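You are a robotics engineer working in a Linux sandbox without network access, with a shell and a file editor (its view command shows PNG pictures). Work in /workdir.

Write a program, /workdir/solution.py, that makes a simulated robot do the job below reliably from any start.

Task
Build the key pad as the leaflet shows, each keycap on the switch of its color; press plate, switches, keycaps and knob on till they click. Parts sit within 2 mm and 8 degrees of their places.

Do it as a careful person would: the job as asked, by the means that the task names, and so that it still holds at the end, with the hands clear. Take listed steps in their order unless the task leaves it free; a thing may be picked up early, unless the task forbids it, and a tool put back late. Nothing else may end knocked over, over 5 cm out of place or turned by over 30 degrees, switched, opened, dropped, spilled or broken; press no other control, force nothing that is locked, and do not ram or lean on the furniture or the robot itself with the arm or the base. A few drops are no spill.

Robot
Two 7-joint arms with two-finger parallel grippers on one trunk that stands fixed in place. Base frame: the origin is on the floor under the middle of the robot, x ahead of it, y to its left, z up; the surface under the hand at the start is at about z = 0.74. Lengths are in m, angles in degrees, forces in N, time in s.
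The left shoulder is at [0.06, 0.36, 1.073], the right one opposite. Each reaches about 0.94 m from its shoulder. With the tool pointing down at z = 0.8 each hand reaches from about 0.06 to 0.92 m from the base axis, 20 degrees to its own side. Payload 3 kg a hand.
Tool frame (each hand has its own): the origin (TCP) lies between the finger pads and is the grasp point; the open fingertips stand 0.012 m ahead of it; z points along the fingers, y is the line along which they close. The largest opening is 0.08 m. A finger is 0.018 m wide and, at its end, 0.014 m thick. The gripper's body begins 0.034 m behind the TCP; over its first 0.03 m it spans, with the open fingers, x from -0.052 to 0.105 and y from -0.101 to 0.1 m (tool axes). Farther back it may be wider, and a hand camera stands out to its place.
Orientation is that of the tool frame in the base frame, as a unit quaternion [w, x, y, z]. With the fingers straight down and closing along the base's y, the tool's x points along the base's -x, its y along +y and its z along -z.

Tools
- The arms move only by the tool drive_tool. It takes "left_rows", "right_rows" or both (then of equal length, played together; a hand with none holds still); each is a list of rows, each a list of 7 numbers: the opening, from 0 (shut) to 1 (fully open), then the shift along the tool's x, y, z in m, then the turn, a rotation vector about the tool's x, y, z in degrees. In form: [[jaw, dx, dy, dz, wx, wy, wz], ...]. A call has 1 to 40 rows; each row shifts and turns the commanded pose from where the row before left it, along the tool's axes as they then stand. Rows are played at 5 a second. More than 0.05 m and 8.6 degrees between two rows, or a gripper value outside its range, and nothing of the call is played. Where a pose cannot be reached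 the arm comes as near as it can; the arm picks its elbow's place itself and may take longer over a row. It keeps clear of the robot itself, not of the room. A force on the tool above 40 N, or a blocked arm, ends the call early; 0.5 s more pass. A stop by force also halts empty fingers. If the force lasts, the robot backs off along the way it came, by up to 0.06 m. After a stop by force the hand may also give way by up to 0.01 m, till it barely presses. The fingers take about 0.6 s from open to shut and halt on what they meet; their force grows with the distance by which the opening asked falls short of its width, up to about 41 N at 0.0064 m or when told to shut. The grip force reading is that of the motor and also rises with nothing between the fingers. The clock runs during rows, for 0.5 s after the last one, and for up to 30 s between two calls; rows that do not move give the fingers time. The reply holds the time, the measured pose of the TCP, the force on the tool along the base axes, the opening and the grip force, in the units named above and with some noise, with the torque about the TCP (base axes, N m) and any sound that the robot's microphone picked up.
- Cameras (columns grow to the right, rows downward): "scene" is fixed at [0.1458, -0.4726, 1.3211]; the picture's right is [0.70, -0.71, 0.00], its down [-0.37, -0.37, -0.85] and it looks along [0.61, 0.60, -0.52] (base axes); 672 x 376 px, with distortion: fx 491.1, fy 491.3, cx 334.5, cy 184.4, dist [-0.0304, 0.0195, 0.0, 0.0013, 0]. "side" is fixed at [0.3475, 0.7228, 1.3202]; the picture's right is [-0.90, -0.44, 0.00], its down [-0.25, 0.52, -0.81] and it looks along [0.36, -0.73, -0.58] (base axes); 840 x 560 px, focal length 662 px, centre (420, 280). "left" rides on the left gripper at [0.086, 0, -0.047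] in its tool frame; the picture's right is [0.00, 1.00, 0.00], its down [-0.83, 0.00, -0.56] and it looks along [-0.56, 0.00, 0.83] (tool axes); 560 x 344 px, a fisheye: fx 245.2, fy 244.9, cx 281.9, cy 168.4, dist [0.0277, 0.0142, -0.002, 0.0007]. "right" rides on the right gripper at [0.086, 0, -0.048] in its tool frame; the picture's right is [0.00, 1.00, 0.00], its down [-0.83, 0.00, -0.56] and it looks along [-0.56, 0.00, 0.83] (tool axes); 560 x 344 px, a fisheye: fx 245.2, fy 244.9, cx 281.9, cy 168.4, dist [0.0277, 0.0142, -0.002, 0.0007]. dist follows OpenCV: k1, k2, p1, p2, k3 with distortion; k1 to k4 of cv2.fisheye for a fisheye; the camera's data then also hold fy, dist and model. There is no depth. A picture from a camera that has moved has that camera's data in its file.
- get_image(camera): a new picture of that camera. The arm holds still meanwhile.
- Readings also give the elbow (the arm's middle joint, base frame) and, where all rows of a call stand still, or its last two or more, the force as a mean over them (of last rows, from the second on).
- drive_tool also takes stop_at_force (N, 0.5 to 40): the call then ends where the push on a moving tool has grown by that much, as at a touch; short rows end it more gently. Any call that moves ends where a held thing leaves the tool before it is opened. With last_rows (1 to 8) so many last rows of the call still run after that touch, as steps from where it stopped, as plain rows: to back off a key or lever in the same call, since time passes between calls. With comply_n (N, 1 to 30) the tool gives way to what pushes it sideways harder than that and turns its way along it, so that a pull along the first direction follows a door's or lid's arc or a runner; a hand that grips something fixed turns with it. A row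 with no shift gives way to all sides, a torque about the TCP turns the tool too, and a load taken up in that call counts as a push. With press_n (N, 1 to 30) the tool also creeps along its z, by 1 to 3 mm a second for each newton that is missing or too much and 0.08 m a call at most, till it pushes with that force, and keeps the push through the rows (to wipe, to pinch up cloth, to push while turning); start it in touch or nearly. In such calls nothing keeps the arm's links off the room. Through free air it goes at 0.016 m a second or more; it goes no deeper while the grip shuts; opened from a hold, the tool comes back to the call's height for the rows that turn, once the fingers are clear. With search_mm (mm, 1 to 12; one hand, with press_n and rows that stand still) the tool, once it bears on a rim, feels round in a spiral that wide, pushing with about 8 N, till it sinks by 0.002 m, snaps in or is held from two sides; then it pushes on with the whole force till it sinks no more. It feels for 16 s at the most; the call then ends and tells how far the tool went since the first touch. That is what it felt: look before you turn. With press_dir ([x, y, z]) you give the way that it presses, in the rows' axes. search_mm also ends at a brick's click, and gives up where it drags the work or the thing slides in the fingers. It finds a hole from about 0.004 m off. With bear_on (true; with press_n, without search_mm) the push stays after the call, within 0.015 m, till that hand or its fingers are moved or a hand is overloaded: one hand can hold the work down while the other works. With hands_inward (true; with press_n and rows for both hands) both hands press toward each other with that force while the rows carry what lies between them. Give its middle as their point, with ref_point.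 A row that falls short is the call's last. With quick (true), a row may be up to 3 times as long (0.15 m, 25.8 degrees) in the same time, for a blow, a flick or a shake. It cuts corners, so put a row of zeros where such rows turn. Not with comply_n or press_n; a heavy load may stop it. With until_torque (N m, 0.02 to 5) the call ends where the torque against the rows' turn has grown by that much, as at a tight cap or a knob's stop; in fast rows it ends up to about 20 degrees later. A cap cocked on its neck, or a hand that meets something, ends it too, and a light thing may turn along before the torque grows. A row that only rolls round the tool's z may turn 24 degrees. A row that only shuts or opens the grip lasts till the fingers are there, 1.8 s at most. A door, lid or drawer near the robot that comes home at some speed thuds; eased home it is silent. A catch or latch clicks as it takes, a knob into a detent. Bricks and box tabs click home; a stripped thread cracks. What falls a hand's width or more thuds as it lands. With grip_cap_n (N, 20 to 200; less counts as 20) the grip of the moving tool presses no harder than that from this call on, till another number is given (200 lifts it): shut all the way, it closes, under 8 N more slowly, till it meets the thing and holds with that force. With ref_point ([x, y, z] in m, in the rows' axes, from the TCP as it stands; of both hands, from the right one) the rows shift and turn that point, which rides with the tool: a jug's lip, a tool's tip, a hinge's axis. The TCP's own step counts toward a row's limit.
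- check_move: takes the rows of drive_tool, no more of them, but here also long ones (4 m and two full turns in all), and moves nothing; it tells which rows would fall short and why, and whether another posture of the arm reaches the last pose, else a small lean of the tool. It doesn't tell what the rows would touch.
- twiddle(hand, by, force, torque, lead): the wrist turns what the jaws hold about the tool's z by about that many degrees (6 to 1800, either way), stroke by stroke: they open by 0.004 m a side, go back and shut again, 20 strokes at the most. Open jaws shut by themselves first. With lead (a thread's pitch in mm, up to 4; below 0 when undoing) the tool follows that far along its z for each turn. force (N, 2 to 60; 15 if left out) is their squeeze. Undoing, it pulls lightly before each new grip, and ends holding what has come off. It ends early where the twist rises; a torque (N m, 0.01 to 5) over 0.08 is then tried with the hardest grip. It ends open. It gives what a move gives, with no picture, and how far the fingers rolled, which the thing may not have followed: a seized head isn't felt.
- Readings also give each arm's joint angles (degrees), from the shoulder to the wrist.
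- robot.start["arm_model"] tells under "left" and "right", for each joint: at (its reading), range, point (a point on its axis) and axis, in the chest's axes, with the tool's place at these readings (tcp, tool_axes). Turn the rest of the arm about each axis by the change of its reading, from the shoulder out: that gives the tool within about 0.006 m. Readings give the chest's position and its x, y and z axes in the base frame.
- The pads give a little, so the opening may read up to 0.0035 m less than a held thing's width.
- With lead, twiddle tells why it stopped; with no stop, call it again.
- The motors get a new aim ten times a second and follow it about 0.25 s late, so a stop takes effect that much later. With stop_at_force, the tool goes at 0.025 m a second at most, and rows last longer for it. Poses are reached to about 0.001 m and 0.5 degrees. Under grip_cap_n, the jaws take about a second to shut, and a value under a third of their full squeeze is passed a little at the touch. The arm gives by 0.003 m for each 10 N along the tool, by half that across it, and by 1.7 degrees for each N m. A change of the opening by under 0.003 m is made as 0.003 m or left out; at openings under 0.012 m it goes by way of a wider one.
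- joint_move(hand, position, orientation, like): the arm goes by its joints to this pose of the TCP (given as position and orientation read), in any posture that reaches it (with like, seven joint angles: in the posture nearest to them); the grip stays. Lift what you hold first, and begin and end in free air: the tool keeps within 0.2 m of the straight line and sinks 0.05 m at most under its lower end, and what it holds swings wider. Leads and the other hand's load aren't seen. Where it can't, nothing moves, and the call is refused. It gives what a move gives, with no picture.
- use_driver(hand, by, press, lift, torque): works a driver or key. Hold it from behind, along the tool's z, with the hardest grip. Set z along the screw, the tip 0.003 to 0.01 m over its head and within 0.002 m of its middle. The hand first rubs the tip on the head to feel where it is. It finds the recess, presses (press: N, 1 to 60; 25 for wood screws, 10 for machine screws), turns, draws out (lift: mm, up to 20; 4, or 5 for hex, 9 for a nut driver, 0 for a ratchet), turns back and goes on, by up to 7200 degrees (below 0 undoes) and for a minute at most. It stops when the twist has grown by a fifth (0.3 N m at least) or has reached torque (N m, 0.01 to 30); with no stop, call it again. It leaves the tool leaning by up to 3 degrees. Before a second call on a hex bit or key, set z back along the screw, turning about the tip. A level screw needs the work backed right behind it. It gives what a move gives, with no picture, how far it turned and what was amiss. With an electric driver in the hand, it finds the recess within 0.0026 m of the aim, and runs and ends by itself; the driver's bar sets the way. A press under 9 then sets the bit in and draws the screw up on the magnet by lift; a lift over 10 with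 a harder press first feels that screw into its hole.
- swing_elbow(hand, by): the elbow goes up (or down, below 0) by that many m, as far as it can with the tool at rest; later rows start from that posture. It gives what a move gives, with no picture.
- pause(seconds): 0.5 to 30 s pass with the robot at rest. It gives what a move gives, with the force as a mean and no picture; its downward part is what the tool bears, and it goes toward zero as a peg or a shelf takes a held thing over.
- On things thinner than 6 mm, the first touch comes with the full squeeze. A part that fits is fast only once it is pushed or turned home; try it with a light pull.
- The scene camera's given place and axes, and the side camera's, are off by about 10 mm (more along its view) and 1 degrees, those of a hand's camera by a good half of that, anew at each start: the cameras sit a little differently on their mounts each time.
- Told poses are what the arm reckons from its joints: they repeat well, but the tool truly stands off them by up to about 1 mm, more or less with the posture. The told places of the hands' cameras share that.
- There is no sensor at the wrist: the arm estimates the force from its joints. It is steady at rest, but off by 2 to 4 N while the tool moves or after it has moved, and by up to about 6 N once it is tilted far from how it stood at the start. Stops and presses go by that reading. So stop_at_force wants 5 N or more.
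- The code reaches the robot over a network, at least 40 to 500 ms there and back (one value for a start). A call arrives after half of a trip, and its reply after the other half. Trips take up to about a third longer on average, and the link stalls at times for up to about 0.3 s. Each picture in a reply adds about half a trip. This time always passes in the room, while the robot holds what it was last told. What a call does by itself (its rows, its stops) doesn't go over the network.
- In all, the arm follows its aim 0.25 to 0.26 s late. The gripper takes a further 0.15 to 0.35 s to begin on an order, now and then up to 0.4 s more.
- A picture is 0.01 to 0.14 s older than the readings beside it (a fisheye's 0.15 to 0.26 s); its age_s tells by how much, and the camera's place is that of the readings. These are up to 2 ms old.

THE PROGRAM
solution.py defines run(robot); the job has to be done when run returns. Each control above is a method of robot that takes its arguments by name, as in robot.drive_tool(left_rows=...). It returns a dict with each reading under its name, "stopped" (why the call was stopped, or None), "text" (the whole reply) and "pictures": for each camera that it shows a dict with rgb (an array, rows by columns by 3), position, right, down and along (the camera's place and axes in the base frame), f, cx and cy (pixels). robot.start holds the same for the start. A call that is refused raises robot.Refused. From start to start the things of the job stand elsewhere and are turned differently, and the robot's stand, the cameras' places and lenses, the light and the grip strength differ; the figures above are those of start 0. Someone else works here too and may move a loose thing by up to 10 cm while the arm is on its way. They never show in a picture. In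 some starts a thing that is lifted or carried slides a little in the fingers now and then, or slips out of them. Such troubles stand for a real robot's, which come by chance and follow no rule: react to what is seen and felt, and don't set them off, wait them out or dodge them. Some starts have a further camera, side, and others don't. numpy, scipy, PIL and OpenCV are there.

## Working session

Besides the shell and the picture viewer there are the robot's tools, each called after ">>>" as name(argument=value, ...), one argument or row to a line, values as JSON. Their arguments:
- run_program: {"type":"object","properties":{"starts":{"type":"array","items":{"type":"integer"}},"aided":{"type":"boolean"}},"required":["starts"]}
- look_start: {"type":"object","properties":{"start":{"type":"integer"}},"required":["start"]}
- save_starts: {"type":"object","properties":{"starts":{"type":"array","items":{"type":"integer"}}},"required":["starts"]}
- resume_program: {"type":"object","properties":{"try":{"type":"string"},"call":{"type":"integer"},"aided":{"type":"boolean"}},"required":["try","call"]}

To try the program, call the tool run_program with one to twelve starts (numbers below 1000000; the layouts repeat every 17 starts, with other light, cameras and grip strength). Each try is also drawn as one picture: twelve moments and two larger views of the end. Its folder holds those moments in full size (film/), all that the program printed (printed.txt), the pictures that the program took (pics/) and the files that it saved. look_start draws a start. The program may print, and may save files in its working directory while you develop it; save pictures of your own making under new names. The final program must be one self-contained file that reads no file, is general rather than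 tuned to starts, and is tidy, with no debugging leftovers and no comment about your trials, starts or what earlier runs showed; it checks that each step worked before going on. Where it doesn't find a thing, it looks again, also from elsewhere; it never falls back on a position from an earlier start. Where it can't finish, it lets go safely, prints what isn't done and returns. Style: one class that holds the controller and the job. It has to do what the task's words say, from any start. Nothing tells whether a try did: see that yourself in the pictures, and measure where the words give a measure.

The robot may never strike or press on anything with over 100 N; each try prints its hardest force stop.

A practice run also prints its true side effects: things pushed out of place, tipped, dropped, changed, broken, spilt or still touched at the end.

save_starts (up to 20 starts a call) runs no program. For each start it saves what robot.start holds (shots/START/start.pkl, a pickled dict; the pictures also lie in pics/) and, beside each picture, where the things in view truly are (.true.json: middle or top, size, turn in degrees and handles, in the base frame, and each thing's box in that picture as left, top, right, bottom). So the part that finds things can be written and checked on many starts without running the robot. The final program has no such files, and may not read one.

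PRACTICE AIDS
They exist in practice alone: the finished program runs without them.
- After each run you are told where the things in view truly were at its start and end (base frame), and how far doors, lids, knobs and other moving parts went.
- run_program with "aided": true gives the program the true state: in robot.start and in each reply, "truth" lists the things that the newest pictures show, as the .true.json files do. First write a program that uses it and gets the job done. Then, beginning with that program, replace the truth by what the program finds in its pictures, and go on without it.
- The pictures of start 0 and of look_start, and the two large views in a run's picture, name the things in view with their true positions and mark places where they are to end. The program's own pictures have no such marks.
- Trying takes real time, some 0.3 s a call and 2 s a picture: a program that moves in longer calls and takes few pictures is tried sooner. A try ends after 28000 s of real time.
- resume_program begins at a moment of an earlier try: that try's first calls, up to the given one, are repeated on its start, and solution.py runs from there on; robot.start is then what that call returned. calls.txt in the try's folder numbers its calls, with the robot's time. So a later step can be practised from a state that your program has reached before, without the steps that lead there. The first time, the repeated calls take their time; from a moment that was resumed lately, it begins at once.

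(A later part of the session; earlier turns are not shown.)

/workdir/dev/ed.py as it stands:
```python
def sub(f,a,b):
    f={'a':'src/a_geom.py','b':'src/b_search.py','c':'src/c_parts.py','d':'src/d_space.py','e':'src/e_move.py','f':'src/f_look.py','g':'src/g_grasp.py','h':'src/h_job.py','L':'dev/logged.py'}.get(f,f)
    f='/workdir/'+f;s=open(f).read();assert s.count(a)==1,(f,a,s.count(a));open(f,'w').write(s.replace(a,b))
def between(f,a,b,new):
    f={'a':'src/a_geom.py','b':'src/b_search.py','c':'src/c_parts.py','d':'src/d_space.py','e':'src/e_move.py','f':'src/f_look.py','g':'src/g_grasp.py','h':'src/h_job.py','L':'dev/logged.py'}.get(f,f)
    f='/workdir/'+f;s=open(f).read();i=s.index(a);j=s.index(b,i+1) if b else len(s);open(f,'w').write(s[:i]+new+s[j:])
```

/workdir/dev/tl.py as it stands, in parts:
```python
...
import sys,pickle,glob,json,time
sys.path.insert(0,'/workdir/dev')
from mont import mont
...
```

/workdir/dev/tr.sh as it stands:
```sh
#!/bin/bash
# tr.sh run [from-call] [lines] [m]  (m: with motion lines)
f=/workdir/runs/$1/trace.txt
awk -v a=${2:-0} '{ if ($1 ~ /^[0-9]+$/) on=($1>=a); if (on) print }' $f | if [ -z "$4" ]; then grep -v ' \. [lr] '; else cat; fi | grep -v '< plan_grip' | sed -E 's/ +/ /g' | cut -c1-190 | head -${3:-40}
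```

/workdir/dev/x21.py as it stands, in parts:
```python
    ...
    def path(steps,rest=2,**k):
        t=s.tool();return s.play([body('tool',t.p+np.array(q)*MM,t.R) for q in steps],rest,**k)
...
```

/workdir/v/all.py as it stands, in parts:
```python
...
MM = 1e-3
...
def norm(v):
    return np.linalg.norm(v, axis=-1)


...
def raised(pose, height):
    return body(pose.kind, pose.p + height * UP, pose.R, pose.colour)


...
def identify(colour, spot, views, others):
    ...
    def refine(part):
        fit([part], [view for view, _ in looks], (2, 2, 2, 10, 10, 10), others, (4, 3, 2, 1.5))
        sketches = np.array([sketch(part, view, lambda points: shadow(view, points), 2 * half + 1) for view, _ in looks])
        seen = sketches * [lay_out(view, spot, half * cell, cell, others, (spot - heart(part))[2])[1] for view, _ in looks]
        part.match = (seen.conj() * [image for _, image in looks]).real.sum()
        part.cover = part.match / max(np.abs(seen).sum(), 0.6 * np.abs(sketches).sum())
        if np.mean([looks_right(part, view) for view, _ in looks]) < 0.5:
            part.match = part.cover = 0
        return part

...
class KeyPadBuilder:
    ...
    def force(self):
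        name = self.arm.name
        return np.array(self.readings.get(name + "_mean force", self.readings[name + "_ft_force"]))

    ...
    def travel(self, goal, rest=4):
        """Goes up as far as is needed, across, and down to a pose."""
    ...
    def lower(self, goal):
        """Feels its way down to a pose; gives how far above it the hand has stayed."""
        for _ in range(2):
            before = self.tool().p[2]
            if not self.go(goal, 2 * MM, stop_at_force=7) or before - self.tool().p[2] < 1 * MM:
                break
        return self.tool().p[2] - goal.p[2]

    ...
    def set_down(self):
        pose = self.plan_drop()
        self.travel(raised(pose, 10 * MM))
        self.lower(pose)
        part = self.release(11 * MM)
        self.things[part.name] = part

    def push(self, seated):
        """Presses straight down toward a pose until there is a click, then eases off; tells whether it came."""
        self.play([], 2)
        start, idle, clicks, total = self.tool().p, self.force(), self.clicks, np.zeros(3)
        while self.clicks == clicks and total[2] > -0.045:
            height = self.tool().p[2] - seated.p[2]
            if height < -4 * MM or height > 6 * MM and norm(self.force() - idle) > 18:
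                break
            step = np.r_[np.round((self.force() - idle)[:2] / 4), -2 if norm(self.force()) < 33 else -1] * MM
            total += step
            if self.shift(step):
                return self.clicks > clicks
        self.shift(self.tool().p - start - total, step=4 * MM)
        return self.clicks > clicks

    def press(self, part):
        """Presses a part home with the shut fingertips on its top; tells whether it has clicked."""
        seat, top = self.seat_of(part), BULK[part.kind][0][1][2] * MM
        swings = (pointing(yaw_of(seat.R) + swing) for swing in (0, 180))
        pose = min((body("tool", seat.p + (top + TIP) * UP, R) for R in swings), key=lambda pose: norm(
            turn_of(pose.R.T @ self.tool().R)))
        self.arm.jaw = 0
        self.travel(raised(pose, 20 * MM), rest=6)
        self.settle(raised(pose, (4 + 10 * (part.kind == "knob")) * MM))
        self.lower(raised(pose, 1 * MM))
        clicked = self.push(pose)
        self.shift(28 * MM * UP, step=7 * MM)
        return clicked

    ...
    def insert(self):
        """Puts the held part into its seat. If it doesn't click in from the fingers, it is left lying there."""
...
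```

>>> resume_program(
  try="049_start8",
  call=97,
  aided=true,
)

```text
start 8: the program ran to its end; ended at 281 s after 70 calls; force stops 0; side effects: none; picture: runs/053_start8/film.png
truly, at the start (base frame, m): pad base middle [0.67, -0.168, 0.754], turned -34.0 degrees; pad circuit board middle [0.604, -0.359, 0.768], turned 94.0 degrees; switch plate middle [0.699, -0.352, 0.757], turned 94.0 degrees; red switch middle [0.726, 0.031, 0.752], turned -69.0 degrees; yellow switch middle [0.574, 0.025, 0.752], turned 60.0 degrees; blue switch middle [0.606, 0.12, 0.752], turned -3.0 degrees; green switch middle [0.735, -0.013, 0.752], turned 90.0 degrees; orange switch middle [0.704, 0.066, 0.752], turned -27.0 degrees; purple switch middle [0.706, 0.113, 0.752], turned 121.0 degrees; red keycap middle [0.743, 0.118, 0.749], turned 129.0 degrees; yellow keycap middle [0.675, -0.027, 0.749], turned -36.0 degrees; blue keycap middle [0.588, -0.013, 0.749], turned 90.0 degrees; green keycap middle [0.772, -0.055, 0.745], turned 94.0 degrees; orange keycap middle [0.683, 0.013, 0.749], turned 51.0 degrees; purple keycap middle [0.636, -0.013, 0.749], turned 90.0 degrees; volume knob middle [0.72, -0.071, 0.748], turned -58.0 degrees
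truly, at the end (base frame, m): pad base middle [0.671, -0.168, 0.754], turned -33.0 degrees; pad circuit board middle [0.671, -0.168, 0.77], turned -34.0 degrees; switch plate middle [0.671, -0.168, 0.764], turned -33.0 degrees; red switch middle [0.726, 0.031, 0.752], turned -69.0 degrees; yellow switch middle [0.574, 0.025, 0.752], turned 60.0 degrees; blue switch middle [0.606, 0.12, 0.752], turned -3.0 degrees; green switch middle [0.735, -0.013, 0.752], turned 90.0 degrees; orange switch middle [0.704, 0.066, 0.752], turned -27.0 degrees; purple switch middle [0.706, 0.113, 0.752], turned 121.0 degrees; red keycap middle [0.743, 0.118, 0.749], turned 129.0 degrees; yellow keycap middle [0.675, -0.027, 0.749], turned -36.0 degrees; blue keycap middle [0.588, -0.013, 0.749], turned 90.0 degrees; green keycap middle [0.772, -0.055, 0.745], turned 94.0 degrees; orange keycap middle [0.683, 0.013, 0.749], turned 51.0 degrees; purple keycap middle [0.636, -0.013, 0.749], turned 90.0 degrees; volume knob middle [0.72, -0.071, 0.748], turned -58.0 degrees
(0, 1) 778.0 [-4.31 -0.69 16.55] 0 board-base [ 1.  0. 16.] plate t0 
(0, 1) 778.1 [-3.34 -0.49 14.96] 0 board-base [ 1.  0. 16.] plate t0 
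(-26, 2) 778.1 [-4.62 -2.69 11.39] 0 board-base [ 1.  0. 16.] plate t0 
(-26, 2) 777.9 [-4.86 -2.61 13.94] 0 board-base [ 0.  0. 16.] plate t0 
(-26, 8) 778.0 [-4.65 -1.59 10.88] 0 board-base [ 0.  0. 16.] plate t0 
(22, 2) 778.1 [-5.75 -2.85 12.24] 0 board-base [ 0.  0. 16.] plate t0 
(22, 2) 778.1 [-5.13 -2.97 12.45] 0 board-base [ 0.  0. 16.] plate t0 
(0, 2) 778.1 [-6.04 -2.11 15.21] 0 board-base [ 0.  0. 16.] plate t0 
(0, 2) 777.8 [-5.72 -1.48 12.61] 0 board-base [ 0.  0. 16.] plate t0
```

```bash
cd /workdir; cat > v/e1.py <<'EOF'
import sys; sys.path.insert(0,'/workdir/dev')
from ed import *
sub('g','''    def push(self, seated):
        """Presses straight down toward a pose until there is a click, then eases off; tells whether it came."""''','''    def push(self, seated, stride=2):
        """Presses down toward a pose, by strides (mm), until there is a click, then eases off; tells whether it came."""''')
sub('g','-2 if norm(self.force()) < 33 else -1]','-stride if norm(self.force()) < 33 else -1]')
sub('g','''        self.lower(raised(pose, 1 * MM))
        clicked = self.push(pose)
''','''        if part.kind != "plate":
            self.lower(raised(pose, 1 * MM))
        # A sudden load on the plate can jolt the loose board under it out of its seat.
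        clicked = self.push(pose, 1 if part.kind == "plate" else 2)
''')
sub('g','''        self.travel(raised(pose, 10 * MM))
        self.lower(pose)
        part = self.release''','''        self.travel(raised(pose, 22 * MM))
        self.lower(pose)
        part = self.release''')
sub('c','max(np.abs(seen).sum(), 0.6 * np.abs(sketches).sum())','max(np.abs(seen).sum(), 0.6 * np.abs(sketches).sum(), 1)')
EOF
python3 v/e1.py; dev/tr.sh 049_start11 848 30 m | cut -c1-160; grep -h -B1 "left the tool" runs/0{33,37,41,49}_start*/trace.txt | sed -E 's/ +/ /g' | cut -c1-100 | grep -A0 "left the" | head -30
```

```text
 848 148 1875 . l 5 [420.2 278.3 782.7] F [1.8 0.9 0.3] w27.9 
 848 148 1875 > take [orange keycap]
 849 148 1879 . l 13 [ 560.9 519.1 1080.4] F [ 1.8 -0.3 1.6] w27.9 
 849 148 1879 > inspect [orange keycap, 138.5]
 850 148 1886 . r 29 [ 397.6 337.7 1029.3] F [ 0.8 -0.1 -1.9] w36.0 
 851 148 1888 . r 8 [395.8 341.5 795.3] F [-0.6 0.9 -1.5] w36.0 
 853 149 1891 . r 4 [375.4 264.7 794.6] F [-0.2 0.8 -1.8] w36.0 
 854 150 1891 < scan 
 <orange keycap [420.13 277.7 739.64] y48.2 t0.0 s0.94> true [0.87 0.3 0.36] t0 (1.7s)
 854 150 1891 < inspect (2.1s)
 854 150 1891 < is_seated orange keycap False (0.0s)
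 854 150 1891 > pick [orange keycap, <grip right sq1 c0.3 o26.0 [420.13 277.7 754.04] y138 l0>, [<>, <>]]
 855 150 1894 . r 3 [419.3 277.7 785.4] F [ 0.1 0.6 -2.5] w26.0 
 857 151 1896 . r 4 [421. 277.9 767.2] F [-0.4 1.2 -1.5] w26.0 
 858 151 1898 . r 1 [420. 277.8 765.9] F [-0.5 1.6 -0.5] w26.0 
 859 151 1900 . r 9 [420.2 277.6 752.2] F [-0.1 0.4 0.7] w26.0 stopped in row 10 (right hand): the force on the tool change
 860 151 1902 . r 2 [420.4 277.8 752.2] F [-1.4 -3.1 6.3] w26.0 stopped in row 4 (right hand): the force on the tool changed
 861 151 1903 . r 1 [420.3 277.9 754.2] F [ 0.8 0.8 -1.5] w26.0 
 862 151 1905 . r 0 [420.3 278. 754.1] F [ 0.8 0.9 -1.6] w17.2 
 863 151 1907 . r 5 [420.4 278.4 778.2] F [ 0.9 -0. -1.6] w17.2 
 864 151 1908 . r 0 [420.4 278.5 778.2] F [ 0.9 -0.1 -1.6] w16.9 
 864 151 1908 < pick None <orange keycap [ 0.09 -0. 14.2 ] y-90.0 t180.0 s0.00> (0.1s)
 864 151 1908 > insert []
 864 151 1908 > line_up []
 865 151 1913 . r 61 [469. 213.1 970.9] F [-0.9 1. -1.8] w0.0 ['heard: thud'] stopped in row 20 (right hand): the held thing left the tool
 865 151 1913 ! line_up RuntimeError('the orange keycap has slipped out of the fingers')
 865 151 1913 ! insert RuntimeError('the orange keycap has slipped out of the fingers')
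 865 151 1913 > recover []
 865 151 1913 > take [orange keycap]
 865 151 1913 > inspect [orange keycap, 134]
```

View /workdir/runs/049_start11/film.png

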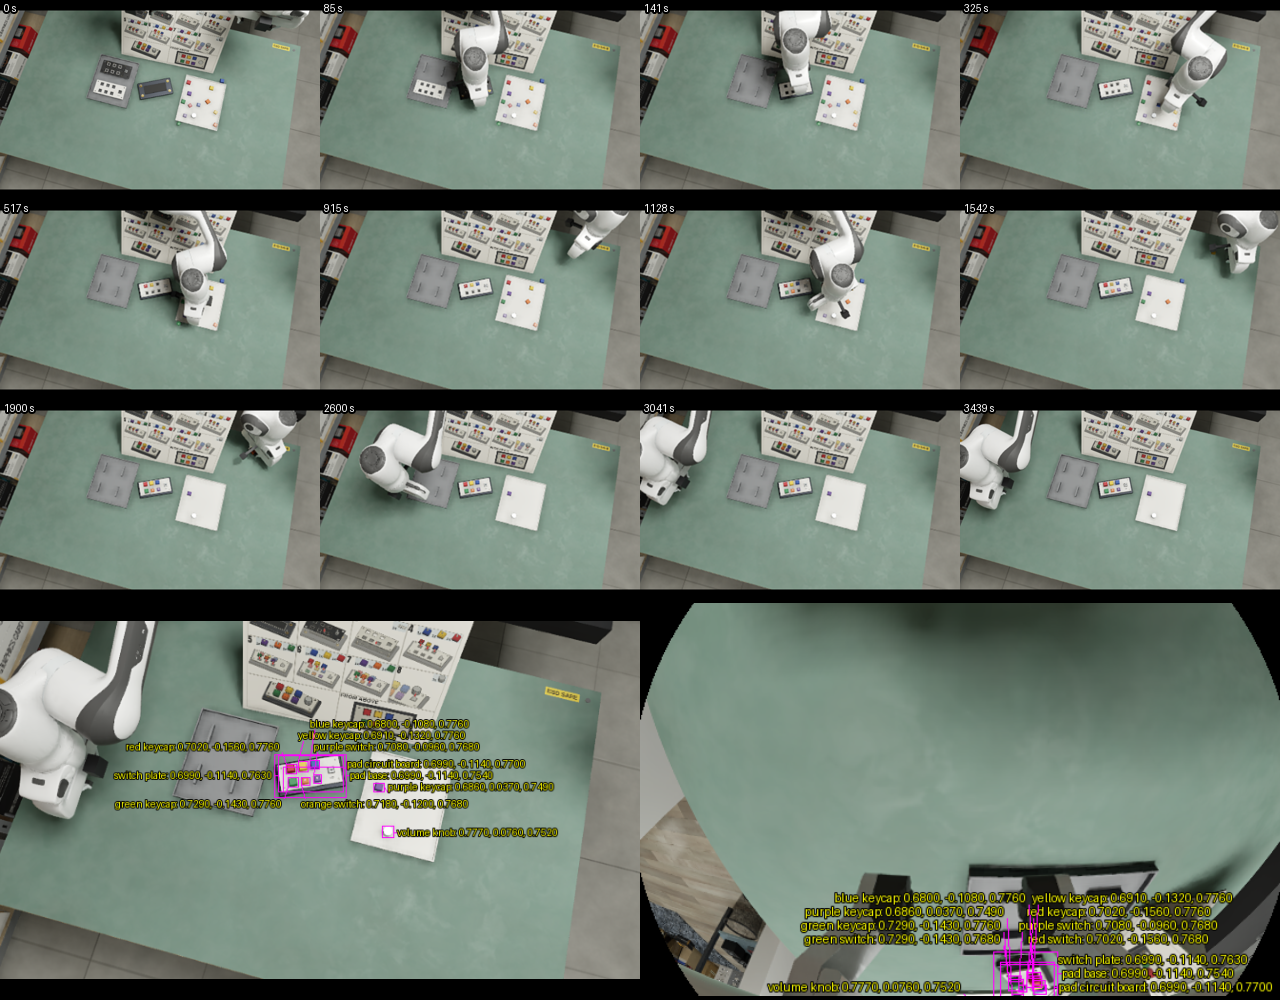

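```bash
cd /workdir; dev/tr.sh 049_start11 0 5000 | grep -E "> pick|plan_drop|> shove|> drag" | sed -E 's/, \[<>, <>\]\]//' | cut -c1-120 | head -50; cat dev/t_map.py | head -30
```

```text
 35 13 64 > pick [board, <grip right sq1 c0.4 o66.0 [ 663.27 -299.73 765.35] y90 l0>
 60 20 107 > pick [plate, <grip right sq1 c0.4 o66.0 [ 758.01 -299.61 764.93] y90 l0>
 115 32 212 > pick [red switch, <grip right sq1 c13.7 o23.6 [734.42 47.63 763.45] y46 l0>
 166 44 328 > pick [yellow switch, <grip left sq0 c28.6 o23.6 [739.47 162.93 763.41] y-19 l0>
 179 45 357 < plan_drop <tool [420.45 277.85 760.06] y161.6 t180.0 s0.00> (6.4s)
 188 47 392 > pick [yellow switch, <grip right sq1 c0.3 o23.6 [418.25 277.04 758.9 ] y72 l0>
 207 52 428 > pick [yellow switch, <grip right sq1 c0.1 o23.6 [401.01 301.36 758.35] y107 l0>
 238 56 493 > pick [blue switch, <grip right sq0 c23.3 o23.6 [725.33 84.69 760.1 ] y91 l15>
 250 57 517 < plan_drop <tool [744.4 -22.67 756.64] y-59.0 t166.0 s0.00> (0.8s)
 312 80 713 > pick [blue switch, <grip right sq0 c26.0 o23.6 [738.84 -22.96 757.87] y38 l7>
 320 81 737 < plan_drop <tool [760.5 -63.81 756.87] y-52.3 t166.0 s0.00> (0.8s)
 330 83 759 > pick [blue switch, <grip right sq1 c0.8 o23.6 [752.42 -56.72 758.94] y38 l0>
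 366 87 827 > shove [green switch]
 366 87 827 > pick [green switch, <grip left sq0 c36.3 o23.6 [830.68 20.7 758.16] y152 l24>
 373 88 848 < plan_drop <tool [421.27 277.3 758.37] y-28.9 t138.0 s0.00> (6.4s)
 385 90 894 > pick [green switch, <grip right sq1 c0.4 o23.6 [418.98 276.49 758.75] y149 l0>
 393 93 908 > pick [green switch, <grip right sq1 c0.4 o23.6 [419.03 277.18 759.13] y62 l0>
 428 97 979 > pick [orange switch, <grip left sq0 c30.1 o23.6 [792.73 173.28 763.6 ] y-22 l0>
 442 98 1004 < plan_drop <tool [420.3 277.88 760.55] y158.5 t180.0 s0.00> (5.7s)
 451 100 1036 > pick [orange switch, <grip right sq1 c0.4 o23.6 [418.87 276.73 759.57] y68 l0>
 467 103 1064 > pick [orange switch, <grip right sq1 c0.4 o23.6 [409.1 280.13 758.68] y69 l0>
 502 107 1134 > shove [purple switch]
 522 109 1190 > shove [purple switch]
 541 111 1244 > pick [purple switch, <grip right sq0 c22.6 o23.6 [749.49 40.46 760.14] y89 l15>
 551 112 1264 < plan_drop <tool [744.39 -22.71 756.28] y-61.6 t164.0 s0.00> (0.7s)
 559 114 1278 > pick [purple switch, <grip right sq1 c1.1 o23.6 [743.53 -22.04 758.79] y113 l0>
 594 118 1343 > shove [red keycap]
 608 120 1375 > pick [red keycap, <grip right sq0 c29.7 o21.0 [643.77 36.11 759.1 ] y-14 l8>
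 617 121 1393 < plan_drop <tool [753.72 -43.81 755.63] y136.1 t172.0 s0.00> (0.9s)
 626 123 1412 > pick [red keycap, <grip right sq1 c1.0 o26.0 [757.05 -45.62 754.59] y46 l0>
 665 127 1482 > pick [yellow keycap, <grip left sq0 c28.3 o26.0 [638.84 125.29 760.39] y-0 l8>
 679 128 1510 < plan_drop <tool [420.8 278. 755.66] y179.8 t172.0 s0.00> (5.8s)
 688 130 1544 > pick [yellow keycap, <grip right sq1 c0.2 o26.0 [420.46 278.12 753.86] y89 l0>
 732 134 1634 > pick [blue keycap, <grip left sq0 c29.9 o26.0 [592.14 165.18 756.36] y4 l15>
 741 135 1652 < plan_drop <tool [418.3 277.89 756.95] y-176.3 t166.0 s0.00> (4.9s)
 751 137 1684 > pick [blue keycap, <grip right sq1 c0.1 o26.0 [417.96 277.67 753.54] y95 l0>
 786 141 1745 > pick [green keycap, <grip right sq1 c4.9 o26.0 [727.78 23.4 757.45] y85 l0>
 834 147 1836 > pick [orange keycap, <grip left sq0 c27.2 o26.0 [701.64 122.77 758.86] y-42 l0>
 843 148 1852 < plan_drop <tool [419.74 278.23 754.85] y138.5 t180.0 s0.00> (6.6s)
 854 150 1891 > pick [orange keycap, <grip right sq1 c0.3 o26.0 [420.13 277.7 754.04] y138 l0>
from t_plan2 import *
def draw(s,extra=None):
    k=700;im=np.full((int(.62*k),int(1.1*k),3),255,np.uint8)
    def px(p): return (int((.55-p[1])*k),int((.92-p[0])*k))
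    obs=s.obstacles(*[n for n,t in s.things.items() if t.kind in HEART])
    for x in np.arange(.42,.9,.02):
        for y in np.arange(-.54,.55,.02):
            for j,a in enumerate((s.builder,s.helper)):
                if norm(np.array([x,y])-a.shoulder[:2])>.8: continue
                n=sum(s.in_reach(a,body('tool',[x,y,.757],pointing(w)),obs) for w in range(0,360,45))
                if n: u=px([x,y]);cv2.circle(im,(u[0]+6*j-3,u[1]),1+(n>3)+(n>6),(255,0,0) if j==0 else (0,0,255),-1)
    for n,t in s.things.items():
        if n=='table': continue
        for m,R,h in boxes_of(t):
            c=np.array([m+R@(h*sg) for sg in product((-1,1),repeat=3)]);cv2.polylines(im,[cv2.convexHull(np.array([px(p) for p in c]))],True,RGB.get(t.colour,(0,0,0)),1)
    return im
if __name__=='__main__': grid([draw(state(r)[0]) for r in sys.argv[1:]],2,'map')
```

```bash
cd /workdir && ls && wc -l src/* && cat mk.sh && ls dev
```

```text
__pycache__
dev
mk.sh
pics
runs
shots
solution.py
src
start0
v
  471 src/a_geom.py
   91 src/b_search.py
  171 src/c_parts.py
  150 src/d_space.py
  146 src/e_move.py
  233 src/f_look.py
  484 src/g_grasp.py
   80 src/h_job.py
    6 src/z_run.py
 1832 total
#!/bin/bash
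# mk.sh [dev files]: builds solution.py from src (+ dev files)
cd /workdir; if [ $# -gt 0 ]; then cat src/[a-y]_*.py dev/logged.py "$@" > solution.py; else cat src/[a-z]_*.py > solution.py; fi; python3 -m py_compile solution.py && wc -l solution.py
ba.py
ba2.py
ba3.py
cam.py
ed.py
fake.py
feel.py
fit0.py
lf.py
logged.py
mkres.py
mont.py
shape.py
shape2.py
sp.py
t_all.py
t_b.py
t_b2.py
t_cal.py
t_cal2.py
t_cal3.py
t_cands.py
t_col.py
t_crop.py
t_dbg.py
t_drag.py
t_enc.py
t_ev.py
t_far.py
t_far2.py
t_far3.py
t_far4.py
t_gh.py
t_hand.py
t_id.py
t_ik.py
t_knob.py
t_l3.py
t_map.py
t_map2.py
t_mask.py
t_parts.py
t_parts2.py
t_pic.py
t_plan.py
t_plan2.py
t_prof.py
t_roll.py
t_scan.py
t_scans.py
t_search.py
t_search2.py
t_shove.py
t_slips.py
t_sock.py
t_tr.py
t_tray.py
t_why.py
tl.py
tr.sh
x1.py
x10.py
x11.py
x12.py
x13.py
x14.py
x15.py
x16.py
x17.py
x18.py
x2.py
x20.py
x21.py
x22.py
x23.py
x24.py
x25.py
x3.py
x30.py
x31.py
x32.py
x33.py
x4.py
x40.py
x5.py
x6.py
x7.py
x8.py
x8h.py
x9.py
x_base.py
xlib.py
```

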